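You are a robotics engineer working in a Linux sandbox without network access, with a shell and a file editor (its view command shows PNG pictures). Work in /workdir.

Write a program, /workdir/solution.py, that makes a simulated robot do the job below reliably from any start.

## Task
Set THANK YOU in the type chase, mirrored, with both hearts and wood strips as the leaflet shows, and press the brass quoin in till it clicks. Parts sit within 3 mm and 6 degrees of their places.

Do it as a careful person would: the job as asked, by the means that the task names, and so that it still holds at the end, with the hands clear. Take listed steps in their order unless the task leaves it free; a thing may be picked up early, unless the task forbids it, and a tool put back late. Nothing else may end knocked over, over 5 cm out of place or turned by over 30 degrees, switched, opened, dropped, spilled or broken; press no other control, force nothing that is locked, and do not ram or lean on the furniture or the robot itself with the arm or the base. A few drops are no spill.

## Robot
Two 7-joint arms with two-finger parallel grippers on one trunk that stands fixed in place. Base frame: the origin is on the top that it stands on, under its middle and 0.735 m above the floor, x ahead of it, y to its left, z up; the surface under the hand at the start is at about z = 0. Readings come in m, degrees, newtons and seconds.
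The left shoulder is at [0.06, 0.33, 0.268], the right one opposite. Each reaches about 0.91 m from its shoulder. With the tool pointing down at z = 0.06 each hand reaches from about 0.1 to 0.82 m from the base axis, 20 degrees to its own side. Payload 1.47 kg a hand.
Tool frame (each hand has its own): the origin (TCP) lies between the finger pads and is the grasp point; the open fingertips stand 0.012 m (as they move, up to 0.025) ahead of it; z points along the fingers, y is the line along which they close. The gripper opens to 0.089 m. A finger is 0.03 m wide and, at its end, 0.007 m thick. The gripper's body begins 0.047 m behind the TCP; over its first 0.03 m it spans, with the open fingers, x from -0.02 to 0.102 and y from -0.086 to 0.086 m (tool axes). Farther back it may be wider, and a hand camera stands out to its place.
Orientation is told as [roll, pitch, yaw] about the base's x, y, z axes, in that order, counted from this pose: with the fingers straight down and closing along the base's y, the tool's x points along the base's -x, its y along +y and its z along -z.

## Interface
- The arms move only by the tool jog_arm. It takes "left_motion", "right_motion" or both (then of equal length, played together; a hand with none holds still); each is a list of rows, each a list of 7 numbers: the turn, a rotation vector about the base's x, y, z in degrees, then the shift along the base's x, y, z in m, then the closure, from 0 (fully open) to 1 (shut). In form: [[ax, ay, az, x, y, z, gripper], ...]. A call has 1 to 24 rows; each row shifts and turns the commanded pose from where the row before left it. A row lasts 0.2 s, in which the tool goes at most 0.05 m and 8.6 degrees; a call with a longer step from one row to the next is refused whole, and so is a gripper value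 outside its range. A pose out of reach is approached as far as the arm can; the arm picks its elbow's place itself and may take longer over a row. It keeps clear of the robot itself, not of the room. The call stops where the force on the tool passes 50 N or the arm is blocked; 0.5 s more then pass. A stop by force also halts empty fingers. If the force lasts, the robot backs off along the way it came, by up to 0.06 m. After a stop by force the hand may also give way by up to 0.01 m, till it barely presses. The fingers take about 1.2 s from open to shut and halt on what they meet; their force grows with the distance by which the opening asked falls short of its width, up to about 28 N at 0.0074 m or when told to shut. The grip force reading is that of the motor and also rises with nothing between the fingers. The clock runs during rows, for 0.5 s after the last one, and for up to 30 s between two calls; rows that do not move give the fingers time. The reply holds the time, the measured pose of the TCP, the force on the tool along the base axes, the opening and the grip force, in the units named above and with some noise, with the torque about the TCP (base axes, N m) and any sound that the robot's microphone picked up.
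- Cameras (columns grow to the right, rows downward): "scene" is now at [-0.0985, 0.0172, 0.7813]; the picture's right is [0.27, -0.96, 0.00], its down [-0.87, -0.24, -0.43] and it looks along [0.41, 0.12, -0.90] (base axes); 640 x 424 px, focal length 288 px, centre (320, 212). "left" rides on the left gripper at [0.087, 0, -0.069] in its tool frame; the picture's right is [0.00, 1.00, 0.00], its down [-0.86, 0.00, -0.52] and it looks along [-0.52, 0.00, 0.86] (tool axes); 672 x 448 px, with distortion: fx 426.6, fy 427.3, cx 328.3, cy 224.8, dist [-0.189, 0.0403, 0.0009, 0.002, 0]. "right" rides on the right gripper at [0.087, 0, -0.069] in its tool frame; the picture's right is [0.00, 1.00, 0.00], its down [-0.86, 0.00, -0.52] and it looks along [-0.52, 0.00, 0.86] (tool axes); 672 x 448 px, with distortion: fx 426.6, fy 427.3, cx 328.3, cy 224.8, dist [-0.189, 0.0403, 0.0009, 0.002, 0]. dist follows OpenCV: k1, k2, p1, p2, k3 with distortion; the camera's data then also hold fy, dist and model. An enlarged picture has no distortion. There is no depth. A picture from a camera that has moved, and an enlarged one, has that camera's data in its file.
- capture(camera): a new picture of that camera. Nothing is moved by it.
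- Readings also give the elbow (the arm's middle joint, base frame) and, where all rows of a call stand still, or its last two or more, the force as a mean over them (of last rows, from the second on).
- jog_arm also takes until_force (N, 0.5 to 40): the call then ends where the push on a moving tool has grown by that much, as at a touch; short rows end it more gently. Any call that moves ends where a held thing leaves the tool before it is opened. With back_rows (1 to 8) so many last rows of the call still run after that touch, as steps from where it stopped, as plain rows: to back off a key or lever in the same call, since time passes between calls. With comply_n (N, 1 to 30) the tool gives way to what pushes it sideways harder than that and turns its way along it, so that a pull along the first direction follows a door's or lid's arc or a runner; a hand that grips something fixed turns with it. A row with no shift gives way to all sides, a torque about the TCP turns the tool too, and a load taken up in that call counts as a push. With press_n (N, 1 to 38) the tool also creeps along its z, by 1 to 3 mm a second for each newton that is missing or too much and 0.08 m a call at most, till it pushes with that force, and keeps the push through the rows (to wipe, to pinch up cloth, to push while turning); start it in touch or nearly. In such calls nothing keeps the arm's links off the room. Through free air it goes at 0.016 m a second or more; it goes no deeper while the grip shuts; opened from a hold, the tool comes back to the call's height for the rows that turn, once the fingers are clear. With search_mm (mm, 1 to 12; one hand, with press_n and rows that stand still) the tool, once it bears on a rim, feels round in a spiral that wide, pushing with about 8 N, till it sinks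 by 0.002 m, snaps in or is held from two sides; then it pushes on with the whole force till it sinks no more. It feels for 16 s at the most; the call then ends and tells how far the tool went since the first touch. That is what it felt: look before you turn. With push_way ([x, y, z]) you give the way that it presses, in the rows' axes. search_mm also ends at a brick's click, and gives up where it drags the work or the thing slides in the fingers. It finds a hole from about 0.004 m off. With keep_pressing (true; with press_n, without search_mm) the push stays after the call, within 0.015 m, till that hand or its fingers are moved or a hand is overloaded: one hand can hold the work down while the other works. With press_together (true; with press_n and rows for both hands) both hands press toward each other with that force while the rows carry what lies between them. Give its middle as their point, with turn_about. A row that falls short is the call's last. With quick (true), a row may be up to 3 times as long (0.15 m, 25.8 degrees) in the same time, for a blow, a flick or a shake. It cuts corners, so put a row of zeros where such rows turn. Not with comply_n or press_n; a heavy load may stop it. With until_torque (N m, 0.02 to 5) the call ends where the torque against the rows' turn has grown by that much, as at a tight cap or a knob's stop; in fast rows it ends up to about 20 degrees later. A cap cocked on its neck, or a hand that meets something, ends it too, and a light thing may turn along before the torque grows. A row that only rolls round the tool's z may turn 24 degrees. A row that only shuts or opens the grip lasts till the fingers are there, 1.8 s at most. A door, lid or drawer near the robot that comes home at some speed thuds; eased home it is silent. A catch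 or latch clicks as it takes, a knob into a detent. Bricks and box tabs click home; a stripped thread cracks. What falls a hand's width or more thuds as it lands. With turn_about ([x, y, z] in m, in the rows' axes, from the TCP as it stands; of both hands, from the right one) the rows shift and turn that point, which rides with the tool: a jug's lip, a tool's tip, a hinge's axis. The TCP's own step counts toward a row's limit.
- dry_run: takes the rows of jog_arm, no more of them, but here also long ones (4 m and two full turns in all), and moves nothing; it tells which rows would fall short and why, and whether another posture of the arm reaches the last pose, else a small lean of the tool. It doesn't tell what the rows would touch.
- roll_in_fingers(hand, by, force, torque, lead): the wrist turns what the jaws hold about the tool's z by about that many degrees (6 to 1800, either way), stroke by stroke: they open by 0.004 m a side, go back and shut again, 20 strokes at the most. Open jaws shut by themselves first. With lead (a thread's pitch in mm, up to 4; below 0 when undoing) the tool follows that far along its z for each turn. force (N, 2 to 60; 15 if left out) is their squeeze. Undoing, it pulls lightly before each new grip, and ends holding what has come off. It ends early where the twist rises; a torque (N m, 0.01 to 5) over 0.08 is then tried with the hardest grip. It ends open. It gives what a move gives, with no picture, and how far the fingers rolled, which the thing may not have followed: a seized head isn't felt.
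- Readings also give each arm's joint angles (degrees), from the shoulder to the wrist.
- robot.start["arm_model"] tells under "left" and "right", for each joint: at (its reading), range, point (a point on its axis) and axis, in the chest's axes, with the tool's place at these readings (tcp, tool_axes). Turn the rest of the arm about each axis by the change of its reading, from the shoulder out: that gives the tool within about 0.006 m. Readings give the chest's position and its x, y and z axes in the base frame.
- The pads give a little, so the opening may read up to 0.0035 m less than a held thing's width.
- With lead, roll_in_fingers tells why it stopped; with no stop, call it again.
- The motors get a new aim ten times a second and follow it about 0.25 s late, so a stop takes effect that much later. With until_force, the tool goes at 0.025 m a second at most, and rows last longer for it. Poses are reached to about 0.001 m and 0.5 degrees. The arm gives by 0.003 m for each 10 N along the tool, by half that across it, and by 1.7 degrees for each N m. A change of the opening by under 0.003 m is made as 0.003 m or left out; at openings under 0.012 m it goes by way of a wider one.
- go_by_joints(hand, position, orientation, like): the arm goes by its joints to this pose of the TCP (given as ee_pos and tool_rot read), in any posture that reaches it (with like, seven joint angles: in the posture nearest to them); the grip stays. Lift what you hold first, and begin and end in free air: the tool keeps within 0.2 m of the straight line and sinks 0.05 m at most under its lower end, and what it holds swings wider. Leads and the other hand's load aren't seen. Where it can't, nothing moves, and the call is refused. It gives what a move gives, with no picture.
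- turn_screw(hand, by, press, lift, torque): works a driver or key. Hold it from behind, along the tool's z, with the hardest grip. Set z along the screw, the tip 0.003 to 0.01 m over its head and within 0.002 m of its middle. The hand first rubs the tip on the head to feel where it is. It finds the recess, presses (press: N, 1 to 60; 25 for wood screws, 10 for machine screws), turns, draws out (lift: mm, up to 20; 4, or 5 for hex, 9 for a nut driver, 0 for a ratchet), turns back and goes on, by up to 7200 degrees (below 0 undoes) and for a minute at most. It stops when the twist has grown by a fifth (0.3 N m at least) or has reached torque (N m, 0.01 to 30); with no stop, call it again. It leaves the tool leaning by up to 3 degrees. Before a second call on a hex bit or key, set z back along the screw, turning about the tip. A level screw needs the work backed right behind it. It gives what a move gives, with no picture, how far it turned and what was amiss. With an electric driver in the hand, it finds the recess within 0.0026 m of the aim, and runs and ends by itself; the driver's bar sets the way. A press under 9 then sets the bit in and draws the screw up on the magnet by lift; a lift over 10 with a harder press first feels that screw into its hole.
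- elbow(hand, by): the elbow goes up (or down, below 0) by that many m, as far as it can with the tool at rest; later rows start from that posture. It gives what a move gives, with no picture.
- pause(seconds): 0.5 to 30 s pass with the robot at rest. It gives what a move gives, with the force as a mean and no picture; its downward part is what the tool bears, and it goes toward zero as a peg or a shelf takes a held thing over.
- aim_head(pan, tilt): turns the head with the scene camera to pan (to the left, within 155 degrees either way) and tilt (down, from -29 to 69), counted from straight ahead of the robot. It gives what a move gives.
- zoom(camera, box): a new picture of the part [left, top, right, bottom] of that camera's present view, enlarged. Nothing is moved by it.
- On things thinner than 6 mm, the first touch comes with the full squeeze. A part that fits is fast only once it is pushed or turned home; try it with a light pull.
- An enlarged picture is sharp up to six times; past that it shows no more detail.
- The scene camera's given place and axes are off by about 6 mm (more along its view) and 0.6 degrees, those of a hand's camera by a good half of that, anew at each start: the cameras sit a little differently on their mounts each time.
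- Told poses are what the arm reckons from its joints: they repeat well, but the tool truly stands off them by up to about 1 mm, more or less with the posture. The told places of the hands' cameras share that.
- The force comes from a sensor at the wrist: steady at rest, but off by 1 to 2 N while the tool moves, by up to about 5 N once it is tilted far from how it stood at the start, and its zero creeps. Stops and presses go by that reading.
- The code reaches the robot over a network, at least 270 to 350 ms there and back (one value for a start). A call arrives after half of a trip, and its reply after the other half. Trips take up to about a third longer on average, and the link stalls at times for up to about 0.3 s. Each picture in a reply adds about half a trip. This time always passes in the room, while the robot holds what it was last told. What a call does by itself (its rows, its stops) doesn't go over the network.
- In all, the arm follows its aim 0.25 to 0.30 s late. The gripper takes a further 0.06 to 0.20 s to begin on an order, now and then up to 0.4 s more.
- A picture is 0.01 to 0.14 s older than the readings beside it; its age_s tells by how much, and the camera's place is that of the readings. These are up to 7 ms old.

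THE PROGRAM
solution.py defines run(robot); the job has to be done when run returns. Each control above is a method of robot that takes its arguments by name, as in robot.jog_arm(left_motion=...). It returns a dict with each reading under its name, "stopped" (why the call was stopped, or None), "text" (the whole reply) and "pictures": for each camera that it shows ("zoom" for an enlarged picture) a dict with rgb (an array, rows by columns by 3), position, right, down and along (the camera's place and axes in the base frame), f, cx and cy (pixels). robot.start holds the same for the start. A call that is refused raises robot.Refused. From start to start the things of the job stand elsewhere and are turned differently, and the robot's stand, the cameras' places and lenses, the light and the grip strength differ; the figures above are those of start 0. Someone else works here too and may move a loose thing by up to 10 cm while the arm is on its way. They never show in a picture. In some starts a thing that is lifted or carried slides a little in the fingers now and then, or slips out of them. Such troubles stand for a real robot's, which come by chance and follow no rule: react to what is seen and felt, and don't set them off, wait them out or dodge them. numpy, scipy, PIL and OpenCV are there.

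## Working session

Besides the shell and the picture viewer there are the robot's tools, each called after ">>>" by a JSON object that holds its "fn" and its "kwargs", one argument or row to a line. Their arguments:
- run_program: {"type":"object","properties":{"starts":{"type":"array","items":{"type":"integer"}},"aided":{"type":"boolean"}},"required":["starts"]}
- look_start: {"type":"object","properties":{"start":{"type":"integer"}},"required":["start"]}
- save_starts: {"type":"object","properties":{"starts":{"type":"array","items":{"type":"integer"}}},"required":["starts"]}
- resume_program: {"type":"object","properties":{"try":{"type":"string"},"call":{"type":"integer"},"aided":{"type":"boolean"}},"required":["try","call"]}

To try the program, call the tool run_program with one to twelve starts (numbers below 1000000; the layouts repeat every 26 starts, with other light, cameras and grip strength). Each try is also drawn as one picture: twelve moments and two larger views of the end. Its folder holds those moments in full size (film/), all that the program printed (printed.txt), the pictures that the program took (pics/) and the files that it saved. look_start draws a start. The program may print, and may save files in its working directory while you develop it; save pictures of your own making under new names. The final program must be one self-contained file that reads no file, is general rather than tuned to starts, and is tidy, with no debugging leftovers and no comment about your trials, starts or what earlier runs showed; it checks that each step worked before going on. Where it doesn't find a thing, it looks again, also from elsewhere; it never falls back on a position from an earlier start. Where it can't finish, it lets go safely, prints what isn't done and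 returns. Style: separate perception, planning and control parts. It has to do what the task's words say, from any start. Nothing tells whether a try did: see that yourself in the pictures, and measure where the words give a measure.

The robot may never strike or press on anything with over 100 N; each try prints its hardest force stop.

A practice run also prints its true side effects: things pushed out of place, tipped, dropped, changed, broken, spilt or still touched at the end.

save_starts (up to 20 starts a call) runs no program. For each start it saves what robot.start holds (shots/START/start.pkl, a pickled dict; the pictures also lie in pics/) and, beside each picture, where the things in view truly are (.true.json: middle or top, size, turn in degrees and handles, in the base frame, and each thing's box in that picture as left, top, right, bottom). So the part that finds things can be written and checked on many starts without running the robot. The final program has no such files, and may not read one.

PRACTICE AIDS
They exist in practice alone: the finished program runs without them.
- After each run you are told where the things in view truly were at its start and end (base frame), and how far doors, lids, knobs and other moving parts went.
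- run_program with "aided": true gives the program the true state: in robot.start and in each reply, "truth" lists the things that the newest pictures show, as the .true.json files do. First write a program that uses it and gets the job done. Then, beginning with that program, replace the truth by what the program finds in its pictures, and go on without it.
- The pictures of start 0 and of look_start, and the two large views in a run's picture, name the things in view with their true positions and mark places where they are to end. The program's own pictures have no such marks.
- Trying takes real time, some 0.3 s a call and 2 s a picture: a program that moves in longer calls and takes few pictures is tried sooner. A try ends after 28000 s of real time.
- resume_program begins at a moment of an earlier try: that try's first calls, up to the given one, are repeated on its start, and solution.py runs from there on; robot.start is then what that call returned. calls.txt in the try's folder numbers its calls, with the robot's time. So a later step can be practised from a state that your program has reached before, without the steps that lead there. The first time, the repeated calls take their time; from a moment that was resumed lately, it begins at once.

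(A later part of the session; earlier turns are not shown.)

```bash
cd /workdir && cat src/20_see.py src/21_find.py
```

```text
# =============================================================================
# Perception: pictures and the fitting of shapes
# =============================================================================

def told_camera(picture):
    pose = pose_of(picture["position"])
    pose[:3, :3] = Rotation.from_matrix(np.c_[picture["right"], picture["down"], picture["along"]]).as_matrix()
    return pose


class View:
    """A picture, scaled so that the grey of the table is 1, with its camera."""

    def __init__(self, picture, camera_pose):
        self.pose = camera_pose
        self.focal = np.array([picture["f"], picture.get("fy", picture["f"])])
        self.centre = np.array([picture["cx"], picture["cy"]]) - 0.5
        self.distortion = np.array(picture.get("dist", np.zeros(5)))
        rgb = picture["rgb"].astype(np.float32)
        self.glare = (rgb.min(-1) > 238).astype(np.float32)
        self.rgb = self.evenly_lit(rgb / self.grey_of(rgb))
        self.size = np.array(rgb.shape[1::-1])

    @staticmethod
    def grey_of(rgb):
        colours = cv2.resize(rgb, None, fx=0.2, fy=0.2, interpolation=cv2.INTER_AREA).reshape(-1, 3) + 1
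        colours = colours[(colours[:, 1] > 55) & (colours.max(1) < 248)]
        if len(colours) < 50:
            return np.float32(128)
        chroma = np.diff(np.log(colours), axis=1)
        typical = np.array([-0.02, -0.04])
        for width in (0.16, 0.08):
            offness = abs(chroma - typical).max(1)
            grey = offness <= max(width, np.percentile(offness, 3))
            typical = np.median(chroma[grey], axis=0)
        ratios = np.exp([-typical[0], 0, typical[1]])
        return (ratios * np.median(colours[grey, 1])).astype(np.float32)

    @staticmethod
    def evenly_lit(rgb):
        """The picture without broad shadows, which show on whatever is grey."""
        small = cv2.resize(rgb, None, fx=0.125, fy=0.125, interpolation=cv2.INTER_AREA)
        grey = ((np.ptp(small, axis=-1) < 0.1 * small[..., 1]) & (small[..., 1] > 0.33)).astype(np.float32)
        total, weight = (cv2.GaussianBlur(image, (0, 0), 3) + 0.01 for image in (grey * small[..., 1], grey))
        return rgb / cv2.resize((total / weight).clip(max=1), rgb.shape[1::-1])[..., None]

    @property
    def eye(self):
        return self.pose[:3, 3]

    def project(self, points):
        local = (points - self.eye) @ self.pose[:3, :3]
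        depth = np.maximum(local[..., 2], 1e-4)
        x, y = local[..., 0] / depth, local[..., 1] / depth
        k1, k2, p1, p2 = self.distortion[:4]
        r2 = np.minimum(x * x + y * y, 2.5)
        gain = 1 + k1 * r2 + k2 * r2 * r2
        skew = 2 * (p1 * y + p2 * x).clip(-0.01, 0.01)
        return np.stack([x * (gain + skew) + p2 * r2, y * (gain + skew) + p1 * r2], -1) * self.focal + self.centre

    def shows(self, pixels, border=4):
        return ((pixels >= border) & (pixels <= self.size - 1 - border)).all(-1)

    def plane_points(self, pixels, height):
        """Where the rays of an undistorted picture meet a level plane."""
        rays = np.c_[(pixels - self.centre) / self.focal, np.ones(len(pixels))] @ self.pose[:3, :3].T
        return self.eye + rays * ((height - self.eye[2]) / np.minimum(rays[:, 2:], -1e-3))

    @property
    def middle(self):
        """The place on the table that the camera looks at."""
        return self.plane_points(self.centre[None], 0)[0]

    def steps(self, blur):
        """The change of colour across an edge of about that blur, along columns and rows."""
        smooth = cv2.GaussianBlur(self.rgb, (0, 0), blur)
        gain = 2.5 * np.hypot(blur, 0.8) / 8
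        return np.stack([cv2.Sobel(smooth, -1, *order, scale=gain) for order in ((1, 0), (0, 1))], 2)


def sample(image, pixels):
    pixels = pixels.astype(np.float32)
    return cv2.remap(image, pixels[..., 0], pixels[..., 1], cv2.INTER_LINEAR, borderMode=cv2.BORDER_REPLICATE)


def ray_lengths(starts, rays, thing):
    """After what share of its length each ray meets the thing; infinite where it misses."""
    into = inverse(thing.pose)
    starts, rays = apply(into, starts), rays @ into[:3, :3].T
    lengths = np.inf
    for faces in thing.shape.solids:
        rate = rays @ faces[:, :3].T
        crossing = -(starts @ faces[:, :3].T + faces[:, 3] + 0.1 * MM) / np.where(rate == 0, 1e-12, rate)
        enter, leave = np.where(rate < 0, crossing, 0).max(-1), np.where(rate < 0, np.inf, crossing).min(-1)
        lengths = np.minimum(lengths, np.where(enter < leave, enter, np.inf))
    return lengths


def hidden(points, eye, things):
    """Which points have one of the things between themselves and the eye."""
    covered = np.zeros(points.shape[:-1], bool)
    for thing in things:
        covered |= ray_lengths(points, eye - points, thing) < 1
    return covered


class Outline:
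    """The points of a thing's outline that a view shows, with their outward directions."""

    def __init__(self, view, thing, blockers):
        point, tangent, face, other_face, tint = thing.shape.samples.swapaxes(0, 1)
        sight = apply(inverse(thing.pose), view.eye) - point
        shown, other_shown = (face * sight).sum(1) > 0, (other_face * sight).sum(1) > 0
        inked = (tint == INK_TINT).all(1)
        on_top = (shown & (face[:, 2] > 0.99)) | (other_shown & (other_face[:, 2] > 0.99))
        crease = on_top & shown & other_shown & ~inked
        keep = np.flatnonzero((shown != other_shown) | crease)
        outward = unit(face + other_face) * np.where(crease[:, None], [1, 1, 0], 1)
        beside = point + 0.3 * MM * unit(face + other_face) - 0.05 * unit(sight) * ~crease[:, None]
        keep = keep[inked[keep] | ~hidden(apply(thing.pose, beside[keep]), view.eye, [thing])]
        whole = max(len(keep), 1)
        placed = apply(thing.pose, point[keep])
        keep = keep[view.shows(view.project(placed)) & ~hidden(placed, view.eye, blockers)]
        self.share = len(keep) / whole
        self.points, self.tints = point[keep], tint[keep]
        self.crease, self.on_side = crease[keep], ~(on_top | inked)[keep]
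        self.pixels = view.project(apply(thing.pose, self.points))

        def moved(pose, shift=0):
            return (view.project(apply(pose, self.points + shift)) - self.pixels) / 1e-5

        self.along = unit(moved(thing.pose, 1e-5 * tangent[keep]))
        across = self.along[:, ::-1] * [-1, 1]
        outward = moved(thing.pose, 1e-5 * outward[keep])
        self.across = across * np.sign((across * outward).sum(1, keepdims=True))
        self.motion = np.stack([moved(thing.pose @ nudge(1e-5 * axis)) for axis in np.eye(6)], -1)

    def contrast(self, steps, rows=slice(None)):
        """How well colour steps (... x points x 3) in the outward direction suit the materials."""
        tints = self.tints[rows]
        return np.where(tints.any(1), -(steps * tints).sum(-1), 3 * np.linalg.norm(steps, axis=-1))

    def support(self, confirmed):
        """The share that is confirmed. A side face shows by its foot or, if it is dark, by its top."""
        sides = min(confirmed[self.crease | self.on_side].sum(), self.on_side.sum())
        return (confirmed[~(self.crease | self.on_side)].sum() + sides) / max((~self.crease).sum(), 1)

    def nearest_edges(self, image, span):
        """For each point, the outward distance in pixels to the likeliest edge, and its contrast."""
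        offsets = np.arange(-span - 1.5, span + 1.6, 0.5)
        line = self.pixels + offsets[:, None, None] * self.across
        colours = sum(sample(image, line + k * self.along) for k in (-1.5, 0, 1.5)) / 3
        contrast = self.contrast(1.5 * (colours[4:] - colours[:-4]))
        before, here, after = contrast[:-2], contrast[1:-1], contrast[2:]
        offsets = offsets[3:-3]
        merit = here.clip(0) * (here >= before) * (here > after) * np.exp(-(offsets[:, None] / span) ** 2)
        best = merit.argmax(0), np.arange(len(self.pixels))
        bend = np.minimum(before[best] - 2 * here[best] + after[best], -1e-9)
        found = merit[best] > 0
        return found * (offsets[best[0]] + 0.25 * (before[best] - after[best]) / bend), found * here[best]


TRIALS = np.random.default_rng(0).uniform(-1, 1, (2000, 6)) * (np.arange(2000) > 0)[:, None]


def align(view, thing, spread, blockers):
    """The pose within the spread that puts the outline best on the picture's edges."""
    pose = thing.pose
    while True:
        outline = Outline(view, Thing(thing.shape, pose), blockers)
        if len(outline.pixels) < 12:
            return pose
        rows = slice(0, None, 1 + len(outline.pixels) // 150)
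        reach = np.linalg.norm(outline.motion * spread, axis=1).mean(0).max()
        if reach < 2.5:
            return pose
        pixels = outline.pixels[rows] + np.einsum("nij,tj->tni", outline.motion[rows], TRIALS * spread)
        pixels = pixels.round().clip(0, view.size - 1).astype(int)
        steps = view.steps(max(0.8, reach / 10))[pixels[..., 1], pixels[..., 0]]
        contrast = outline.contrast(np.einsum("tnic,ni->tnc", steps, outline.across[rows]), rows).clip(0)
        pose = pose @ nudge(TRIALS[(contrast / (contrast + 0.4)).mean(1).argmax()] * spread)
        spread = spread * 0.3


def locate(view, guess, spread, blockers=()):
    """Fit a thing to a picture. The spread bounds the guess's error along and about its own axes."""
    spread = np.asarray(spread, float)
    pose = align(view, guess, spread, blockers)
    image = cv2.GaussianBlur(view.rgb, (0, 0), 0.7)
    support = 0.0
    for span in (4, 3, 2, 2):
        outline = Outline(view, Thing(guess.shape, pose), blockers)
        if len(outline.pixels) < 12 or outline.share < 0.2:
            return Thing(guess.shape, pose, 0.0)
        offsets, contrast = outline.nearest_edges(image, span)
        slopes = np.einsum("ni,nij->nj", outline.across, outline.motion)
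        strayed = as_vector(inverse(guess.pose) @ pose)
        step = np.zeros(6)
        for _ in range(4):
            weights = (contrast / 0.5).clip(0, 1) ** 2 / (1 + ((offsets - slopes @ step) / (0.25 * span)) ** 2) / 4
            normal = (slopes.T * weights) @ slopes + np.diag(4 / spread ** 2)
            step = np.linalg.solve(normal, (slopes.T * weights) @ offsets - 4 * strayed / spread ** 2)
        pose = pose @ nudge(step)
        support = outline.support((contrast > 0.15) & (abs(offsets - slopes @ step) < 1.0))
    return Thing(guess.shape, pose, support)


# =============================================================================
# Perception: finding things
# =============================================================================

ON_TABLE = np.array([4 * MM, 4 * MM, 2 * MM, 0.5 * DEG, 0.5 * DEG, 5 * DEG])
FROM_AFAR = ON_TABLE * [1, 1, 3, 1.5, 1.5, 1]
GOOD_SUPPORT = 0.72
FAIR_SUPPORT = 0.55


def ramp(value, low, high):
    return ((value - low) / (high - low)).clip(0, 1)


def materials(rgb, glare):
    """Maps of how much each pixel looks like each material."""
    logs = np.log(cv2.GaussianBlur(rgb, (0, 0), 0.6) + 0.03)
    red, yellow = logs[..., 0] - logs[..., 1], logs[..., 1] - logs[..., 2]
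    lit = ramp(logs[..., 1], -1.9, -1.5)
    return {
        "wood": ramp(yellow, 0.1, 0.2) * ramp(red, 0.05, 0.12) * ramp(logs[..., 1], -1.4, -1.0),
        "ink": (rgb[..., 1] - 0.6 * rgb[..., 2]),
        "strip": ramp(red, 0.17, 0.28) * ramp(red, 0.7, 0.55) * ramp(yellow, 0.08, 0.16) * ramp(yellow, 0.6, 0.5) * lit,
        "quoin": np.maximum(ramp(yellow - red, 0.2, 0.35) * ramp(red, -0.1, 0) * lit, glare),
        "chase": ramp(-red, 0.04, 0.18) * lit,
    }


class Stencil:
    """A family of shapes drawn from above in every direction, to be matched with a map."""

    def __init__(self, shapes, material, cell, turn_step, least_score):
        self.shapes, self.material, self.cell, self.least_score = shapes, material, cell, least_score
        self.height = shapes[0].size[2] + (RELIEF / 2 if shapes[0].glyph else -2 * MM)
        rim = 0 if shapes[0].glyph else max(7 * MM, 3 * cell)
        self.half = int(max(np.linalg.norm(s.size[:2] / 2 + rim) for s in shapes) / cell) + 1
        self.entries, patterns, windows = [], [], []
        for shape in shapes:
            period = np.pi / 2 if shape is CHASE else np.pi if shape.reversible else 2 * np.pi
            for yaw in np.arange(0, period - 1e-6, turn_step):
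                half = shape.size[:2] / 2
                outlines = shape.glyph or ([half, CHASE_INSIDE / 2] if shape is CHASE else [half])
                window = self.drawn([half + rim], yaw)
                pattern = self.drawn(outlines, yaw) * (-1 if shape.glyph else 1)
                pattern = (pattern - np.average(pattern, weights=window)) * window
                self.entries.append((shape, yaw))
                patterns.append(pattern / np.linalg.norm(pattern))
                windows.append(window)
        self.patterns, self.windows = np.array(patterns, np.float32).T, np.array(windows, np.float32).T

    def drawn(self, outlines, yaw):
        """Polygons, or rectangles given by their half sizes, filled in."""
        side = 2 * self.half + 1
        polygons = [o if o.ndim == 2 else o * [(1, 1), (1, -1), (-1, -1), (-1, 1)] for o in outlines]
        polygons = [(p @ pose_of(yaw=yaw)[:2, :2].T / self.cell + side / 2) * 6 - 0.5 for p in polygons]
        canvas = cv2.fillPoly(np.zeros((6 * side, 6 * side), np.float32), [p.round().astype(np.int32) for p in polygons], 1)
        return cv2.resize(canvas, (side, side), interpolation=cv2.INTER_AREA).ravel()

    def matches(self, view, centre, radius, blockers):
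        """Likely things around a place, the best first."""
        count = int(radius / self.cell) + self.half
        ticks = np.arange(-count, count + 1) * self.cell
        points = np.stack([*np.meshgrid(centre[0] + ticks, centre[1] + ticks), np.full((len(ticks),) * 2, self.height)], -1)
        pixels = view.project(points)
        blur = max(0.3, 0.35 * self.cell * view.focal[0] / np.linalg.norm(points[count, count] - view.eye))
        shown = view.shows(pixels, 0)
        maps = materials(sample(cv2.GaussianBlur(view.rgb, (0, 0), blur), pixels), sample(view.glare, pixels))
        mask = maps[self.material] * shown
        wide = np.ones((2 * self.half + 1,) * 2, np.uint8)
        mask -= cv2.morphologyEx(mask, cv2.MORPH_OPEN, wide)
        if self.shapes[0].glyph:
            image, likely = maps["ink"] * shown, cv2.blur(mask, (int(0.03 / self.cell),) * 2) > 0.22
        elif self.shapes[0] is CHASE:
            image, likely = mask, (cv2.blur(mask, wide.shape) > 0.025) & (mask < 0.5)
        else:
            image, likely = mask, cv2.blur(mask, (int(0.01 / self.cell),) * 2) > 0.5
        rows, columns = np.nonzero(likely[self.half:-self.half, self.half:-self.half])
        places = points[rows + self.half, columns + self.half]
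        keep = (np.linalg.norm(places[:, :2] - centre[:2], axis=1) < radius) & ~hidden(places, view.eye, blockers)
        rows, columns, places = rows[keep], columns[keep], places[keep]
        patches = np.lib.stride_tricks.sliding_window_view(image.astype(np.float32), wide.shape)
        found = []
        for first in range(0, len(rows), 1000):
            part = slice(first, first + 1000)
            patch = patches[rows[part], columns[part]].reshape(-1, wide.size)
            variance = patch ** 2 @ self.windows - (patch @ self.windows) ** 2 / self.windows.sum(0)
            scores = patch @ self.patterns / np.sqrt(variance.clip(0) + 0.002 * self.windows.sum(0))
            found += [(scores[i, k], k, places[part][i]) for i, k in enumerate(scores.argmax(1))
                      if scores[i, k] > self.least_score]
        things = []
        for score, entry, place in sorted(found, key=lambda match: -match[0]):
            shape, yaw = self.entries[entry]
            thing = Thing(shape, pose_of((*place[:2], 0), yaw), score)
            near = [t for t in things if apart(t.pose, thing.pose) < 0.4 * shape.size.max()]
            if len(near) < 2 and all(t.shape is not shape and t.support < score + 0.1 for t in near):
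                things.append(thing)
        return things


@functools.cache
def stencils():
    return [Stencil(list(BLOCKS.values()), "wood", 1.5 * MM, 6 * DEG, 0.68),
            Stencil([STRIP], "strip", 3 * MM, 3 * DEG, 0.74),
            Stencil([QUOIN], "quoin", 2 * MM, 8 * DEG, 0.74),
            Stencil([CHASE], "chase", 4 * MM, 3 * DEG, 0.5)]


def turned_to_lugs(view, chase):
    """The chase turned by quarters so that its lugs lie where the picture is green."""
    lugs, beside = (block_of(xs, (-61, -59, -57), [13]) * MM for xs in ((-31, -28, 28, 31), (-45, -12, 12, 45)))

    def greenness(pose, points):
        colours = sample(view.rgb, view.project(apply(pose, points))[None])[0] + 0.03
        return np.log(colours[:, 1] / colours[:, 0]).mean()

    poses = [chase.pose @ pose_of(yaw=quarter * np.pi / 2) for quarter in range(4)]
    return Thing(CHASE, max(poses, key=lambda pose: greenness(pose, lugs) - greenness(pose, beside)))


def detect(view, shapes, centre, radius, blockers, spread=ON_TABLE, expected=()):
    """The things of these shapes' families that lie on the table around a place."""
    matches = [Thing(thing.shape, thing.pose, 0.7) for thing in expected]
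    for stencil in stencils():
        if stencil.shapes[0] in shapes:
            matches += stencil.matches(view, centre, radius, blockers)
    fitted = []
    for match in matches:
        if match.shape is CHASE:
            rough = spread * [1.8, 1.8, 1, 1, 1, 1]
            thing = locate(view, turned_to_lugs(view, locate(view, match, rough, blockers)), rough, blockers)
        else:
            thing = locate(view, match, spread, blockers)
        if thing.support > GOOD_SUPPORT and Outline(view, thing, ()).share > 0.85:
            fitted.append((thing.support + match.support, thing))
    things = []
    for _, thing in sorted(fitted, key=lambda entry: -entry[0]):
        if all(apart(thing.pose, other.pose) > 0.02 for other in things):
            things.append(thing)
    return things


class Lines:
    """The straight lines in a picture without distortion."""

    DIRECTIONS = 18

    def __init__(self, view, blockers):
        self.view = view
        grey = (view.rgb.mean(-1).clip(0) ** 0.6 * 170).clip(0, 255).astype(np.uint8)
        ends = cv2.createLineSegmentDetector(quant=1.0).detect(grey)[0].reshape(-1, 2, 2)
        ends = ends[np.linalg.norm(ends[:, 1] - ends[:, 0], axis=1) > 14]
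        self.ends = ends[~hidden(view.plane_points(ends.mean(1), -0.01), view.eye, blockers)]
        directions = self.direction_of(self.ends[:, 1] - self.ends[:, 0])
        self.distances = []
        for direction in range(self.DIRECTIONS):
            near = abs((directions - direction - 0.5 + self.DIRECTIONS / 2) % self.DIRECTIONS - self.DIRECTIONS / 2) < 1
            canvas = cv2.polylines(np.ones(grey.shape, np.uint8), list(self.ends[near].round().astype(np.int32)), False, 0)
            self.distances.append(cv2.distanceTransform(canvas, cv2.DIST_L2, 3))
        self.distances = np.array(self.distances)

    def direction_of(self, vectors):
        return np.arctan2(vectors[..., 1], vectors[..., 0]) / np.pi % 1 * self.DIRECTIONS

    def covered_length(self, pixels, along, tolerance):
        """How many different cells of the picture have an outline's point on a line."""
        column, row = np.moveaxis(pixels.round().clip(0, self.view.size - 1).astype(int), -1, 0)
        direction = self.direction_of(along).astype(int) % self.DIRECTIONS
        on_line = self.view.shows(pixels) & (self.distances[direction, row, column] <= tolerance)
        cells = np.sort(on_line * (row // 8 * 1000 + column // 8), axis=-1)
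        return (np.diff(cells, axis=-1) > 0).sum(-1)

    def stand_guesses(self):
        """Poses at which the foot or the top edge of a leaflet lies along one of the long lines."""
        poses = []
        for ends, (depth, height) in itertools.product(self.ends, ((-0.0965, 0), (0.055, 0.265))):
            a, b = self.view.plane_points(ends, height)
            spare = STAND.size[0] - np.linalg.norm(b - a)
            if -0.02 < spare < 0.32 and np.linalg.norm(a[:2]) < 1.1:
                for yaw in np.arctan2(b[1] - a[1], b[0] - a[0]) + np.array([0, np.pi]):
                    edge = pose_of((a + b) / 2, yaw)
                    poses += [edge @ pose_of((x, -depth, -height))
                              for x in np.linspace(-spare / 2, spare / 2, int(spare / 0.012) + 3)]
        return np.array(poses).reshape(-1, 4, 4)


def find_stands(view):
    """The leaflets on their stands, the plainest first."""
    stands = []
    point, tangent = STAND.samples[::5, 0], STAND.samples[::5, 1]
    while True:
        lines = Lines(view, stands)
        poses = lines.stand_guesses()
        pixels, ahead = (view.project(points @ poses[:, :3, :3].swapaxes(1, 2) + poses[:, None, :3, 3])
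                         for points in (point, point + MM * tangent))
        tried, best, best_merit = [], None, 0
        for pose in poses[np.argsort(-lines.covered_length(pixels, ahead - pixels, 2.5))]:
            if len(tried) == 12:
                break
            if any(apart(pose, other.pose) < 0.17 for other in stands) or any(
                    abs(pose - other).max() < 0.05 for other in tried):
                continue
            tried.append(pose)
            stand = locate(view, Thing(STAND, pose), [0.012, 0.012, 2 * MM, 0.3 * DEG, 0.3 * DEG, 2 * DEG], stands)
            outline = Outline(view, stand, stands)
            covered, whole = (lines.covered_length(outline.pixels, outline.along, t) for t in (1.5, np.inf))
            stand.support = covered / max(whole, 1)
            if covered - 0.5 * whole > best_merit:
                best, best_merit = stand, covered - 0.5 * whole
        if best_merit < 5:
            return stands
        stands.append(best)


HAND_CAMERA = pose_of((0.087, 0, -0.069), pitch=-31 * DEG) @ pose_of(yaw=90 * DEG)


def hand_camera_mount(pictures, opening):
    """The true pose of a hand's camera in the tool frame, or None, from where it sees the fingers.

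    The pictures are averaged, which evens out what is behind the fingers.
    """
    views = [View(picture, HAND_CAMERA) for picture in pictures]
    views[0].rgb = np.mean([view.rgb.clip(max=1.2) for view in views], axis=0)
    fingers = locate(views[0], Thing(fingers_shape(opening), np.eye(4)), [0.01] * 3 + [0.6 * DEG] * 3)
    return inverse(fingers.pose) @ HAND_CAMERA if fingers.support > GOOD_SUPPORT else None


def locate_held(view, shape, tool, tool_in_part, fingers):
    """A part between the fingers, which may have slid or turned along their pads."""
    expected, axes = Thing(shape, tool @ inverse(tool_in_part)), abs(tool_in_part[:3, :3])
    fits = [locate(view, expected, np.r_[axes @ [slide, 1.5 * MM, slide], axes @ [0.5 * DEG, turn, 0.7 * DEG]], [fingers])
            for slide, turn in ((3 * MM, 4 * DEG), (10 * MM, 15 * DEG), (10 * MM, 35 * DEG))]
    return fits[np.argmax([fit.support - 0.06 * rank for rank, fit in enumerate(fits)])]


def camera_correction(camera_pose, as_seen, as_they_are):
    """The move of a camera that brings the things that it saw onto their better known places."""
    pairs = [(apply(a.pose, [0, 0, a.shape.size[2]]), apply(b.pose, [0, 0, b.shape.size[2]]))
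             for a in as_seen for b in as_they_are if a.shape is b.shape and apart(a.pose, b.pose) < 0.04]
    if len(pairs) < 3:
        return np.eye(4)
    seen, known = np.array(pairs).swapaxes(0, 1)
    rays = unit(apply(inverse(camera_pose), seen))
    spread = np.array([6 * MM, 6 * MM, 15 * MM, 0.6 * DEG, 0.6 * DEG, 0.6 * DEG])

    def misfit(change):
        return np.r_[(unit(apply(inverse(camera_pose @ nudge(change * spread)), known)) - rays).ravel() / 0.002, change]

    change = least_squares(misfit, np.zeros(6), loss="soft_l1").x
    return camera_pose @ nudge(change * spread) @ inverse(camera_pose)
```

```bash
cd /workdir && cat src/22_fallen.py src/23_world.py src/32_grips.py
```

```text
# =============================================================================
# Perception: finding a part that has fallen
# =============================================================================

ANY_WAY = np.array([3 * MM, 3 * MM, 3 * MM, 6 * DEG, 6 * DEG, 6 * DEG])
SIDE_RESTS = [pose_of(**{axis: angle}) for axis in ("pitch", "roll") for angle in both(np.pi / 2)]
RESTS = [np.eye(4), *SIDE_RESTS, pose_of(roll=np.pi)]


def tones(rgb):
    """How well colours suit wood or brass, ink, and the table or the chase."""
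    logs = np.log(rgb + 0.03)
    red, warmth, brightness = logs[..., 0] - logs[..., 1], logs[..., 0] - logs[..., 2], rgb[..., 1]
    crimson, green = ramp(red, 0.6, 0.8), ramp(-red, 0.04, 0.15)
    warm = ramp(warmth, 0.15, 0.3) * (1 - crimson) * ramp(brightness, 0.06, 0.14)
    ink = np.maximum(ramp(brightness, 0.6, 0.35) * (1 - green), crimson)
    cool = np.maximum(ramp(brightness, 0.15, 0.4), green) * (1 - crimson)
    return np.stack([warm, (1 - warm) * ink, (1 - warm) * cool], -1)


class Clues:
    """What a view shows around a place that the known things do not explain, mapped onto the table."""

    CELL, HALF = 1.25 * MM, 150

    def __init__(self, view, centre, things, blockers):
        self.eye, self.origin = view.eye, centre[:2] - self.HALF * self.CELL
        ticks = np.arange(2 * self.HALF + 1) * self.CELL
        self.ground = np.stack([*np.meshgrid(self.origin[0] + ticks, self.origin[1] + ticks), np.zeros((len(ticks),) * 2)], -1)
        pixels, rays = view.project(self.ground), self.ground - view.eye
        seen = np.maximum(tones(sample(cv2.GaussianBlur(view.rgb, (0, 0), 1), pixels)), sample(view.glare, pixels)[..., None])
        self.depth, self.heights, expected = np.ones(rays.shape[:2]), np.zeros(rays.shape[:2]), np.full(rays.shape[:2], 2)
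        for thing in things:
            lengths = ray_lengths(view.eye, rays, thing)
            nearer = lengths < self.depth
            self.depth[nearer] = lengths[nearer]
            met = apply(inverse(thing.pose), view.eye + lengths[nearer, None] * rays[nearer])
            expected[nearer] = thing.shape.inked(met) if thing.shape in PARTS else 2
            self.heights = np.maximum(self.heights, 1 - ray_lengths(self.ground + [0, 0, 1], np.array([0, 0, -1.0]), thing))
            if thing.shape is CHASE:
                inside = (abs(apply(inverse(thing.pose), self.ground)[..., :2]) < CHASE.size[:2] / 2).all(-1)
                self.heights = np.maximum(self.heights, inside * CHASE_FLOOR)
        self.heights = cv2.erode(self.heights, np.ones((5, 5)))
        shown = view.shows(pixels) & ~hidden(self.ground, view.eye, blockers)
        self.gains = (seen[..., :2] - np.take_along_axis(seen, expected[..., None], -1)) * shown[..., None]

    def cells(self, places):
        column, row = np.moveaxis(((places - self.origin) / self.CELL).round().clip(0, 2 * self.HALF).astype(int), -1, 0)
        return row, column

    def likely_places(self, shape):
        """The middles of the largest unexplained patches."""
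        side = int(np.sqrt(shape.size[0] * shape.size[1]) / self.CELL)
        density = cv2.blur(self.gains.max(-1).astype(np.float32), (side, side))
        density *= np.exp(-(np.linalg.norm(self.ground - self.ground[self.HALF, self.HALF], axis=-1) / 0.15) ** 2)
        places = []
        while len(places) < 2 and density.max() > 0.04:
            spot = self.ground[np.unravel_index(density.argmax(), density.shape)]
            places.append((spot + (self.eye - spot) * 0.02 / self.eye[2])[:2])
            density[np.linalg.norm(self.ground - spot, axis=-1) < shape.size.max()] = 0
        return places

    def rate(self, shape, turns, places, spacing):
        """Lay a shape down in many ways; return the poses and how much of the picture each explains, low ones favoured."""
        middles, normals = shape.skin(spacing)
        poses = np.tile(np.eye(4), (len(places), 1, 1))
        poses[:, :3, :3] = turns
        poses[:, :3, 3] = np.c_[places, np.zeros(len(places))] - turns[:, :, 2] * shape.size[2] / 2
        points = middles @ turns.swapaxes(1, 2) + poses[:, None, :3, 3]
        rise = (self.heights[self.cells(points[..., :2])] - points[..., 2]).max(1)
        poses[:, 2, 3] += rise
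        rays = points + rise[:, None, None] * [0, 0, 1] - self.eye
        share = (-rays[..., 2] / self.eye[2]).clip(0.1)
        row, column = self.cells(self.eye[:2] + rays[..., :2] / share[..., None])
        areas = -((normals @ turns.swapaxes(1, 2)) * rays).sum(-1) / self.eye[2] / share ** 3
        areas *= (areas > 0) & (share < self.depth[row, column] + 0.01)
        gains = (areas * self.gains[row, column, shape.inked(middles).astype(int)]).sum(1)
        return poses, gains * (1 - (points[..., 2].mean(1) + rise) / 0.2)

    def best_pose(self, shape, rest, may_tilt, place, random):
        """The pose near a place that explains most with that face down, and how much it explains."""
        count = 500 if may_tilt else 250
        turns = Rotation.from_rotvec(random.uniform(0, 2 * np.pi, (count, 1)) * [0, 0, 1]).as_matrix() @ rest[:3, :3]
        places = np.tile(place, (count, 1))
        for reach in (1, 0.6, 0.4, 0.25, 0.15, 0.08):
            steps = random.normal(size=(count, 5)) * reach * (np.arange(count) >= 20)[:, None]
            swings = steps[:, :3] * 20 * DEG * [may_tilt, may_tilt, 1] * min(0.06 / shape.size.max(), 1) ** 0.5
            flips = Rotation.from_rotvec((random.random((count, 1)) < 0.15) * [0, 0, np.pi]).as_matrix()
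            turns = Rotation.from_rotvec(swings).as_matrix() @ turns @ flips
            places = places + steps[:, 3:] * 0.2 * shape.size.max()
            poses, gains = self.rate(shape, turns, places, 3 * MM if reach < 0.5 and shape is not STRIP else 5 * MM)
            best = np.resize(np.argsort(-gains)[:20], count)
            turns, places = turns[best], places[best]
        return poses[best[0]], gains[best[0]]


def find_fallen(view, part, things, blockers):
    """A part near where it was lost, whichever way it lies on the table or on the things. None if it is not seen."""
    shape, clues, random = part.shape, Clues(view, part.centre, things, blockers), np.random.default_rng(0)
    rests = [RESTS[0], RESTS[3]] if shape is STRIP else RESTS
    best, best_merit = None, 0.15 * shape.size[0] * shape.size[1]
    for place, rest, may_tilt in itertools.product(clues.likely_places(shape), rests, (False, True)):
        pose, gain = clues.best_pose(shape, rest, may_tilt, place, random)
        found = locate(view, Thing(shape, pose), ANY_WAY, [*things, *blockers])
        merit = gain * found.support * (0.8 if may_tilt or rest is not RESTS[0] else 1)
        if found.support > FAIR_SUPPORT and merit > best_merit:
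            best, best_merit = found, merit
    return best


# =============================================================================
# Perception: what is known
# =============================================================================

def settled(part):
    """A fitted part with its slight errors taken out if it lies flat on the table."""
    if part.shape is STRIP and tilt_of(part.pose) > 120 * DEG:
        part = Thing(STRIP, part.pose @ pose_of((0, 0, STRIP.size[2]), roll=np.pi), part.support)
    flat = abs(part.centre[2] - part.shape.size[2] / 2) < 4 * MM and tilt_of(part.pose) < 5 * DEG
    return Thing(part.shape, level(part.pose), part.support) if flat else part


def misplacement(slot, part):
    """How far the middle of a part is from its place in a slot, along each axis, and by what angle it is turned."""
    turn = min(np.linalg.norm(as_vector(pose)[3:]) for pose in part.likenesses())
    return part.centre - slot.centre, turn


def lies_in(slot, part, leniency=1.0):
    """Whether a part lies well in its slot; a strip or the quoin may still need its push."""
    offset, turn = (error / leniency for error in misplacement(slot, part))
    if slot.shape is STRIP:
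        return abs(offset[[0, 2]]).max() < 4 * MM and -25 * MM < offset[1] < 3 * MM and turn < 8 * DEG
    if slot.shape is QUOIN:
        return abs(offset[:2]).max() < 3 * MM and offset[2] < 8 * MM and turn < 10 * DEG
    return abs(offset).max() < 2.5 * MM and turn < 3.5 * DEG


class World:
    """What is known of the things on the table."""

    def __init__(self):
        self.chase = None
        self.stands = []
        self.loose = []
        self.seated = {}        # for each filled slot, its part as posed in the chase
        self.lost = {}          # things that are not where they were last seen, and whether they may have fallen
        self.places = []        # where the job's things have been seen

    def in_chase(self, thing):
        """A thing that is posed in the chase, posed on the table."""
        return Thing(thing.shape, self.chase.pose @ thing.pose)

    def over_chase(self, points):
        return abs(apply(inverse(self.chase.pose), points)[..., :2] / CHASE.size[:2]).max(-1) < 0.5

    def around(self, part):
        """The other things of the job."""
        others = [other for other in self.loose if other is not part and other not in self.lost]
        return [self.chase, *others, *map(self.in_chase, self.seated.values())]

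    def work_area(self, spacing):
        """A grid of places between those where the job's things have lain."""
        corners = np.array(self.places)
        grid = np.stack(np.meshgrid(*map(np.arange, corners.min(0), corners.max(0), (spacing, spacing))), -1).reshape(-1, 2)
        sides = ConvexHull(corners).equations
        return grid[(grid @ sides[:, :2].T + sides[:, 2]).max(1) < 0]

    def note(self, thing, pose):
        thing.pose = pose
        self.lost.pop(thing, None)

    def note_chase(self, view, blockers):
        """Bring the chase up to date, and tell whether it was seen."""
        blockers = [*blockers, *self.stands, *self.around(None)[1:]]
        found = [locate(view, self.chase, ON_TABLE * [2, 2, 1, 1, 1, 0.4], blockers)]
        if found[0].support < GOOD_SUPPORT:
            found = detect(view, [CHASE], self.chase.centre, 0.15, blockers)
        if found:
            self.note(self.chase, level(found[0].pose))
        return bool(found)

    def note_seated(self, view, slot, blockers, least_support=FAIR_SUPPORT):
        """Bring the part in a slot up to date, and tell whether it was seen."""
        others = [self.in_chase(part) for other, part in self.seated.items() if other is not slot]
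        spread = [3 * MM, 3 * MM, 3 * MM, 3 * DEG, DEG if slot.shape is STRIP else 3 * DEG, 2 * DEG]
        part = locate(view, self.in_chase(self.seated[slot]), spread, [*blockers, self.chase, *others])
        if part.support > least_support:
            self.seated[slot] = Thing(slot.shape, inverse(self.chase.pose) @ part.pose, part.support)
        return part.support > least_support

    def review(self, view, blockers):
        """Take back the blocks that something has clearly pushed out of place, and tell whether all is well."""
        for slot in [slot for slot in SLOTS if slot in self.seated and slot.shape.glyph]:
            if self.note_seated(view, slot, blockers, 0.85) and not lies_in(slot, self.seated[slot], 1.4):
                self.unseat(slot)
                return False
        return True

    def unseat(self, slot):
        """Count the part in a slot, and those after it, as loose again."""
        for later in [other for other in SLOTS[SLOTS.index(slot):] if other in self.seated]:
            self.loose.append(self.in_chase(self.seated.pop(later)))
            if later is slot:
                self.lost[self.loose[-1]] = True

    def adopt(self, slot, part):
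        """Count a loose part as seated if it happens to lie in the slot, and tell whether it does."""
        in_chase = Thing(part.shape, inverse(self.chase.pose) @ part.pose)
        if lies_in(slot, in_chase):
            self.loose.remove(part)
            self.seated[slot] = in_chase
        return slot in self.seated

    def note_loose(self, view, centre, blockers, but=None):
        """Bring the parts that lie flat on the table around a place up to date, and tell which were seen."""
        expected = [part for part in self.loose if np.linalg.norm(part.centre - centre) < 0.1 and tilt_of(part.pose) < DEG]
        seen = []
        for found in map(settled, detect(view, PARTS, centre, 0.13, [*blockers, *self.stands], ON_TABLE * 1.5, expected)):
            alike = [part for part in self.loose if part.shape is found.shape and part not in [but, *seen]]
            part = min(alike, key=lambda part: apart(part.pose, found.pose), default=None)
            if part and apart(part.pose, found.pose) < 0.2 and not self.over_chase(found.centre):
                self.note(part, min(found.likenesses(), key=lambda pose: abs(pose - part.pose).sum()))
                seen.append(part)
        return seen

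    def note_part(self, view, part, blockers):
        """Bring one loose part up to date, however it lies, and tell whether it was seen."""
        if part in self.note_loose(view, part.centre, blockers):
            return True
        things, blockers, found = self.around(part), [*blockers, *self.stands], None
        if self.lost.get(part):
            found = find_fallen(view, part, things, blockers)
        elif part not in self.lost:
            found = locate(view, part, ANY_WAY, [*things, *blockers])
            found = found if found.support > FAIR_SUPPORT else None
        if found:
            self.note(part, min(settled(found).likenesses(), key=lambda pose: abs(pose - part.pose).sum()))
        return bool(found)

    def missing(self):
        """The shapes that the open slots need beyond the loose parts."""
        needed = [slot.shape for slot in SLOTS if slot not in self.seated]
        for part in self.loose:
            needed.remove(part.shape)
        return needed

    def take_stock(self, sightings, known_before):
        """Choose the chase and the loose parts from what several views have shown. Parts that none showed are lost."""
        sightings = sorted(sightings, key=lambda thing: -thing.support)
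        chase = next((thing for thing in sightings if thing.shape is CHASE), None)
        self.chase, self.loose, self.lost = chase and Thing(CHASE, level(chase.pose)), [], {}
        if not chase:
            return
        on_table = [Thing(part.shape, level(part.pose), part.support) for part in sightings if not self.over_chase(part.centre)]
        for part in on_table + known_before:
            if part.shape in self.missing() and all(apart(part.pose, other.pose) > 0.02 for other in self.loose):
                self.loose.append(part)
        self.lost = {part: True for part in known_before if part in self.loose}
        self.places += [thing.pose[:2, 3] for thing in [self.chase, *self.loose] if thing not in self.lost]

    def all_in_sight(self):
        return bool(self.chase) and not self.missing() and not self.lost


# =============================================================================
# Planning: grips
# =============================================================================

FINGER_HALF_WIDTH = 16 * MM
FINGER_THICKNESS = 7 * MM
FINGER_PLAY = 4 * MM            # between an open finger and the part
MOST_LEAN = 50 * DEG
MOST_CAMERA_LEAN = 30 * DEG     # toward the side where the camera stands out
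MOST_TILT = 41 * DEG            # from which a part that is let go still drops onto its foot


def lean_of(tool):
    return tilt_of(tool @ TOOL_DOWN)


def excess_lean(tool):
    return max(lean_of(tool) - (MOST_CAMERA_LEAN if tool[2, 0] < -0.3 else MOST_LEAN), 0)


def finger_ends(opening):
    """Points on the ends of both fingers, in the tool frame."""
    across = np.linspace(-FINGER_HALF_WIDTH, FINGER_HALF_WIDTH, 9)
    points = np.vstack([block_of(across, (0, FINGER_THICKNESS), (0, -8 * MM, -16 * MM, -26 * MM)),
                        block_of(across[2:-2], [2 * FINGER_THICKNESS], (-7 * MM, -18 * MM))])
    points += [0, opening / 2, fingertip(opening)]
    return np.vstack([points, points * [1, -1, 1]])


def hand_gap(tool, opening, things):
    """The smallest gap between a hand and the things or the table, also on its way down."""
    palm, fingers = palm_spheres(opening), finger_ends(opening)
    points = apply(tool, np.vstack([palm[:, :3], fingers]))
    radii = np.r_[palm[:, 3] + 4 * MM, np.zeros(len(fingers))]
    near = [thing for thing in things if apart(thing.pose, tool) < 0.25]
    points = points + way_up(tool) * np.array([0, 8 * MM, 16 * MM])[:, None, None]
    return (np.min([points[..., 2] + MM] + [thing.distances(points) for thing in near], axis=0) - radii).min()


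def way_up(tool):
    """The steepest direction in which open fingers pass along a part's faces."""
    return unit([0, 0, 1] - tool[2, 1] * tool[:3, 1])


@dataclass(eq=False)
class Grip:
    tool: np.ndarray    # the tool's pose in the part
    width: float
    cost: float = 0.0

    @classmethod
    def at(cls, shape, tips, cost=0.0):
        """The grip with the fingertips' middle at a pose in the part, whose z points back along the fingers."""
        width = abs(tips[:3, 1]) @ shape.size
        return cls(tips @ pose_of((0, 0, fingertip(width))) @ TOOL_DOWN, width, cost)

    @property
    def opening(self):
        return self.width + 2 * FINGER_PLAY

    def as_felt(self, shape, opening):
        """The grip that agrees with the opening: a strip on its edge looks much like one that lies flat."""
        other_width = shape.size[1:].sum() - self.width
        if shape is not STRIP or abs(opening - self.width) < abs(opening - other_width) + 0.5 * MM:
            return self
        middle = pose_of((0, 0, shape.size[2] / 2))
        return Grip(middle @ pose_of(roll=np.pi / 2) @ inverse(middle) @ self.tool, other_width)

    def load(self, shape):
        """The held part as spheres in the tool frame. They are undersized, as it needs less room than the hand."""
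        x, y, z = shape.size
        points = block_of(np.linspace(-x / 2, x / 2, 2 + int(x / 0.025)), both(y / 2), (0, z))
        return np.c_[apply(inverse(self.tool), points), np.full(len(points), -10 * MM)]

    def pad_area(self, shape):
        """How much of a pad bears on the part."""
        pad = block_of(np.arange(-14, 15, 2) * MM, [0], fingertip(self.width) - np.arange(1, 25, 2) * MM)
        return (Thing(shape, np.eye(4)).distances(apply(self.tool, pad)) < 0).sum() * (2 * MM) ** 2

    def landing(self, shape, rest):
        """How to let a part go over the origin so that it comes to rest; the hand may have to leave it tilted."""
        tool = rest @ self.tool
        part = Thing(shape, nudge(np.r_[0, 0, 0, unit(np.cross(tool[:3, 2], [0, 0, -1])) * excess_lean(tool)]) @ rest)
        fingers = apply(part.pose @ self.tool, finger_ends(self.opening))
        return shifted(part.pose, *-part.centre[:2], -min(part.bottom, fingers[:, 2].min() - 2 * MM))


def setting_grips(shape):
    """Shallow grips that leave the fingers above the chase's walls and clear of the block set before."""
    if shape.glyph:
        tips = (shape.size[0] / 2 - FINGER_HALF_WIDTH - 2 * MM, 0, shape.size[2] - 7 * MM)
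    else:
        tips = (0, 0, shape.size[2] - 5.5 * MM)
    quarters = range(4) if shape is QUOIN else (0, 2)
    return [Grip.at(shape, pose_of(tips, quarter * np.pi / 2), 0.3 * (quarter % 2)) for quarter in quarters]


def moving_grips(part):
    """Grips from all sides on a part as it lies, the plainest first; they serve to bring it to a better place."""
    shape, grips = part.shape, []
    closings = [pose_of(yaw=quarter * np.pi / 2) for quarter in range(4)] + SIDE_RESTS[2:]
    sides = (0, 1, -1, 1.5, -1.5, 2, -2) if shape is STRIP else (0, 1, -1)
    for closing, pitch, side, shallow in itertools.product(closings, np.arange(24) * 15 * DEG, sides, (0, 1)):
        across = shape.size * (abs(closing[:3, 1]) < 0.5)
        offset = side * 0.2 * across * (np.arange(3) == across.argmax())
        tips = shifted(closing @ pose_of(pitch=pitch), *offset + [0, 0, shape.size[2] / 2])
        tool = part.pose @ tips @ TOOL_DOWN
        if across.sum() < shape.size.sum() - 0.05 or excess_lean(tool) > 2 * DEG:
            continue
        deepest = apply(part.pose @ Grip.at(shape, tips).tool, finger_ends(shape.size.sum() - across.sum()))[:, 2].min()
        surface = (shape.size / 2 / (abs(tips[:3, 2]) + 1e-9)).min()
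        back = max(surface - 10 * MM, (part.bottom + 4 * MM - deepest) / -tool[2, 2]) + shallow * 3 * MM
        grip = Grip.at(shape, tips @ pose_of((0, 0, back)), lean_of(tool) + 0.4 * abs(side) + 0.3 * shallow)
        if grip.pad_area(shape) > 45 * MM ** 2:
            grips.append(grip)
    return sorted(grips, key=lambda grip: grip.cost)


def best_rest(part, grip):
    """The pose in which a grip can leave a part: upright, or on a side if it lies face down. None if there is none."""
    rests, most_tilt = (SIDE_RESTS, 20 * DEG) if tilt_of(part.pose) > 120 * DEG else (RESTS[:1], MOST_TILT)
    rest = min(rests, key=lambda rest: excess_lean(rest @ grip.tool))
    return rest if excess_lean(rest @ grip.tool) < most_tilt else None
```

```bash
cd /workdir && cat src/40_arm.py src/41_look.py
```

```text
# =============================================================================
# Control: the robot
# =============================================================================

class Rig:
    """The robot's controls and its newest readings."""

    def __init__(self, robot):
        self.robot, self.readings = robot, robot.start

    def call(self, control, **arguments):
        try:
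            reply = getattr(self.robot, control)(**arguments)
        except self.robot.Refused as refusal:
            raise Setback(f"{control} was refused: {refusal}") from refusal
        if "clock" in reply and "left_ee_pos" in reply:
            self.readings = reply
        return reply

    def picture(self, camera, box=None):
        reply = self.call("zoom", camera=camera, box=box) if box else self.call("capture", camera=camera)
        return reply["pictures"]["zoom" if box else camera]


class Arm:
    """One arm, with the pose and the opening that were last asked of it."""

    def __init__(self, rig, hand):
        self.rig, self.hand = rig, hand
        self.aim, self.aimed_opening = self.pose, FULL_OPENING
        self.mount = None
        self.pictures_of_fingers = [rig.readings["pictures"][hand]]

    def reading(self, name):
        return self.rig.readings[f"{self.hand}_{name}"]

    @property
    def pose(self):
        return pose_of(self.reading("ee_pos"), *np.radians(self.reading("tool_rot"))[::-1]) @ TOOL_DOWN

    @property
    def posture(self):
        return np.radians(self.reading("joint angles")) * MIRROR[self.hand]

    @property
    def opening(self):
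        return self.reading("grip_width")

    @property
    def fingers(self):
        return Thing(fingers_shape(self.opening), self.pose)

    @property
    def holds_something(self):
        return self.aimed_opening == 0 and self.opening > 6 * MM

    def calibrate(self):
        """Work out how the camera sits, with one more picture of the open fingers, and return that view."""
        self.pictures_of_fingers.append(self.rig.picture(self.hand))
        self.mount = hand_camera_mount(self.pictures_of_fingers, FULL_OPENING)
        if self.mount is None:
            raise Setback(f"the {self.hand} camera does not show the fingers clearly")
        return View(self.pictures_of_fingers[-1], self.pose @ self.mount)

    def look(self):
        return View(self.rig.picture(self.hand), self.pose @ self.mount)

    def play(self, step, count, **options):
        row = [*np.degrees(step[3:]), *step[:3], 1 - self.aimed_opening / FULL_OPENING]
        return self.rig.call("jog_arm", **{f"{self.hand}_motion": [list(map(float, row))] * count}, **options)

    def set_opening(self, opening):
        if opening != self.aimed_opening:
            self.aimed_opening = opening
            self.play(np.zeros(6), 1)

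    def jog(self, goal, stride=15 * MM, until_force=None):
        """Move straight to a pose; tell whether a touch ended the move."""
        start, shift = self.aim, goal[:3, 3] - self.aim[:3, 3]
        turn = Rotation.from_matrix(goal[:3, :3] @ start[:3, :3].T).as_rotvec()
        count = int(min(max(np.linalg.norm(shift) / stride, np.linalg.norm(turn) / (6 * DEG)), 23)) + 1
        options = {"until_force": until_force} if until_force else {}
        stopped = self.play(np.r_[shift, turn] / count, count, **options)["stopped"]
        self.aim = goal
        if not stopped and np.linalg.norm(self.pose[:3, 3] - goal[:3, 3]) < 4 * MM:
            return False
        if until_force and "as much as was asked" in (stopped or ""):
            share = (self.pose[:3, 3] - start[:3, 3]) @ shift / (shift @ shift)
            self.aim = pose_of(start[:3, 3] + share * shift) @ nudge(np.r_[0, 0, 0, share * turn]) @ pose_of(-start[:3, 3]) @ start
            return True
        return self.give_up(stopped or "it fell short")

    def give_up(self, reason):
        self.aim = self.pose
        raise (Slip if "left the tool" in reason else Setback)(f"the {self.hand} hand did not get there: {reason}")

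    def feel(self, shift, force, stride=2 * MM):
        """Move by a shift or up to a touch."""
        return self.jog(shifted(self.aim, *shift), stride, force)

    def lift(self, height):
        if height > 2 * MM:
            self.jog(shifted(self.aim, z=height))

    def press(self, forces):
        """Press downward ever harder until something clicks, then let up; tell whether it clicked."""
        texts = (self.play(np.zeros(6), 8, press_n=force)["text"] for force in forces)
        clicked = any("snap" in text or "click" in text for text in texts)
        self.play(np.r_[0, 0, 6 * MM, 0, 0, 0], 4)
        self.aim = self.pose
        return clicked

    def follow(self, route):
        """Go through postures, in steps short enough to keep to the straight lines between them."""
        for goal in route:
            start = self.posture
            count = int((abs(goal - start) * LEVERS).max() / 0.35) + 1
            for posture in np.linspace(start, goal, count + 1)[1:]:
                pose = tool_pose(self.hand, posture)
                angles = Rotation.from_matrix((pose @ TOOL_DOWN)[:3, :3]).as_euler("xyz", degrees=True)
                stopped = self.rig.call("go_by_joints", hand=self.hand, position=pose[:3, 3].tolist(), orientation=angles.tolist(),
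                                        like=(np.degrees(posture) * MIRROR[self.hand]).tolist())["stopped"]
                self.aim = pose
                if stopped:
                    self.give_up(stopped)


# =============================================================================
# Control: getting about and looking
# =============================================================================

def zoom_box(view, point, half_width):
    """The part of a picture that shows so much to either side of a point."""
    half = half_width * view.focal[0] / ((point - view.eye) @ view.pose[:3, 2]) * view.size / view.size[0]
    middle = np.clip(view.project(point), half, view.size - half)
    return np.r_[middle - half, middle + half].tolist()


class Scout:
    """Moves the empty hands about and keeps the world up to date. One arm works while the other is parked."""

    def __init__(self, robot):
        self.rig, self.world = Rig(robot), World()
        self.planner = Planner(self.world)
        self.arms = {hand: Arm(self.rig, hand) for hand in HANDS}
        self.arm = self.arms["left"]
        self.scene_correction = np.eye(4)
        self.random = np.random.default_rng(0)

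    @contextlib.contextmanager
    def attempt(self, hand, tool):
        """Have the planner avoid a pose of the tool if it leads to a setback."""
        try:
            yield
        except Setback as setback:
            if not isinstance(setback, Slip):
                self.planner.letdowns.append((hand, tool))
            raise

    def travel(self, hand, posture, opening):
        """Bring an empty hand to a posture and an opening; it is never wider on the way."""
        if hand != self.arm.hand:
            self.park()
            self.arm = self.arms[hand]
        arm = self.arm
        arm.set_opening(min(opening, arm.aimed_opening))
        if abs((posture - arm.posture) * LEVERS).max() > 0.03 or abs(arm.pose - tool_pose(hand, posture)).max() > 0.01:
            route = self.planner.space(hand, arm.aimed_opening).route(arm.posture, posture)
            if not route:
                raise Setback(f"the {hand} arm finds no way")
            arm.follow(route)
        arm.set_opening(opening)

    def park(self):
        self.travel(self.arm.hand, PARKED[self.arm.hand], self.arm.aimed_opening)

    def park_both(self):
        """Take both arms out of the way, high above whatever stands on the table."""
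        for arm in self.arms.values():
            arm.lift(0.35 - arm.pose[2, 3])
        waiting = sorted(self.arms.values(), key=lambda arm: -abs(arm.pose[1, 3]))
        for arm in waiting * 2:
            space = Space(arm.hand, [], FULL_OPENING, (), self.arms[OTHER[arm.hand]].posture, ABOVE_LEAFLETS)
            route = arm in waiting and space.route(arm.posture, PARKED[arm.hand])
            if route:
                arm.follow(route)
                waiting.remove(arm)
        if waiting:
            raise Failure("the arms are in each other's way")

    def scene_view(self, picture):
        return View(picture, self.scene_correction @ told_camera(picture))

    def scene_pictures(self):
        """The whole scene, the table ahead, and enlarged pieces of it."""
        whole = self.rig.picture("scene")
        view = self.scene_view(whole)
        boxes = [zoom_box(view, np.array([x, y, 0]), 0.32) for x in (0.1, 0.42) for y in (0.25, -0.25)]
        return [whole] + [self.rig.picture("scene", box) for box in [[120, 0, 520, 265], *boxes]]

    def sightings(self, view, blockers=()):
        return detect(view, [*PARTS, CHASE], view.middle, 0.42, [*blockers, *self.world.stands], FROM_AFAR)

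    def scene_sightings(self, pictures):
        return [thing for picture in pictures[1:] for thing in self.sightings(self.scene_view(picture))]

    def prepare(self):
        """Calibrate the cameras, find the leaflets and take stock."""
        self.park_both()
        self.rig.call("aim_head", pan=0, tilt=62)
        pictures = self.scene_pictures()
        rough = self.scene_sightings(pictures)
        if not rough:
            raise Setback("none of the job's things is to be seen")
        middle = np.median([thing.pose[:2, 3] for thing in rough], axis=0)
        close = []
        for hand, arm in self.arms.items():
            outward = middle - SHOULDER[hand][:2]
            reach = np.clip(np.linalg.norm(outward) + 0.14, 0.36, 0.62)
            bearing = np.arctan2(outward[1], outward[0]) + self.random.uniform(-0.1, 0.1)
            arm.pictures_of_fingers.append(self.rig.picture(hand))
            arm.follow([upright_posture(hand, bearing, reach, 0.33, 0)])
            close += self.sightings(arm.calibrate(), [arm.fingers])
            arm.follow([PARKED[hand]])
        self.scene_correction = camera_correction(told_camera(pictures[0]), rough, close)
        self.world.stands = find_stands(self.scene_view(pictures[1]))
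        if not self.world.stands:
            raise Setback("the leaflet is not to be seen")
        self.take_stock(close + self.scene_sightings(pictures))

    def take_stock(self, sightings):
        """Take stock, and look from elsewhere while something is missing."""
        world, known_before = self.world, self.world.loose
        world.take_stock(sightings, known_before)
        middle = world.chase.centre if world.chase else np.zeros(3)
        hands = sorted(HANDS, key=lambda hand: np.linalg.norm(SHOULDER[hand] - middle))
        for hand, bearing in itertools.product(hands, np.radians([110, 30, -45]) + self.random.uniform(-0.15, 0.15)):
            if not world.all_in_sight():
                self.travel(hand, upright_posture(hand, -MIRROR[hand][0] * bearing, 0.33, 0.33, 0), FULL_OPENING)
                sightings += self.sightings(self.arm.look(), [self.arm.fingers])
                world.take_stock(sightings, known_before)
        if not world.all_in_sight():
            raise Setback("some of the job's things are not to be seen")

    def survey(self):
        self.park()
        self.take_stock(self.scene_sightings(self.scene_pictures()))

    def views_of(self, place):
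        """Look at a place from one side after another."""
        for hand, posture in self.planner.viewpoints(place, self.arm.hand, self.arm.posture):
            with self.attempt(hand, tool_pose(hand, posture)):
                self.travel(hand, posture, FULL_OPENING)
            yield self.arm.look()

    def search(self, thing):
        """Look for a thing around the place where it was lost, and then all over the table."""
        world = self.world
        for view in itertools.islice(self.views_of(thing.centre), 4):
            blockers = [self.arm.fingers]
            if apart(thing.pose, world.chase.pose) < 0.15 and world.note_chase(view, blockers):
                world.review(view, blockers)
            if thing not in world.lost or thing is not world.chase and world.note_part(view, thing, blockers):
                return
        self.survey()
```

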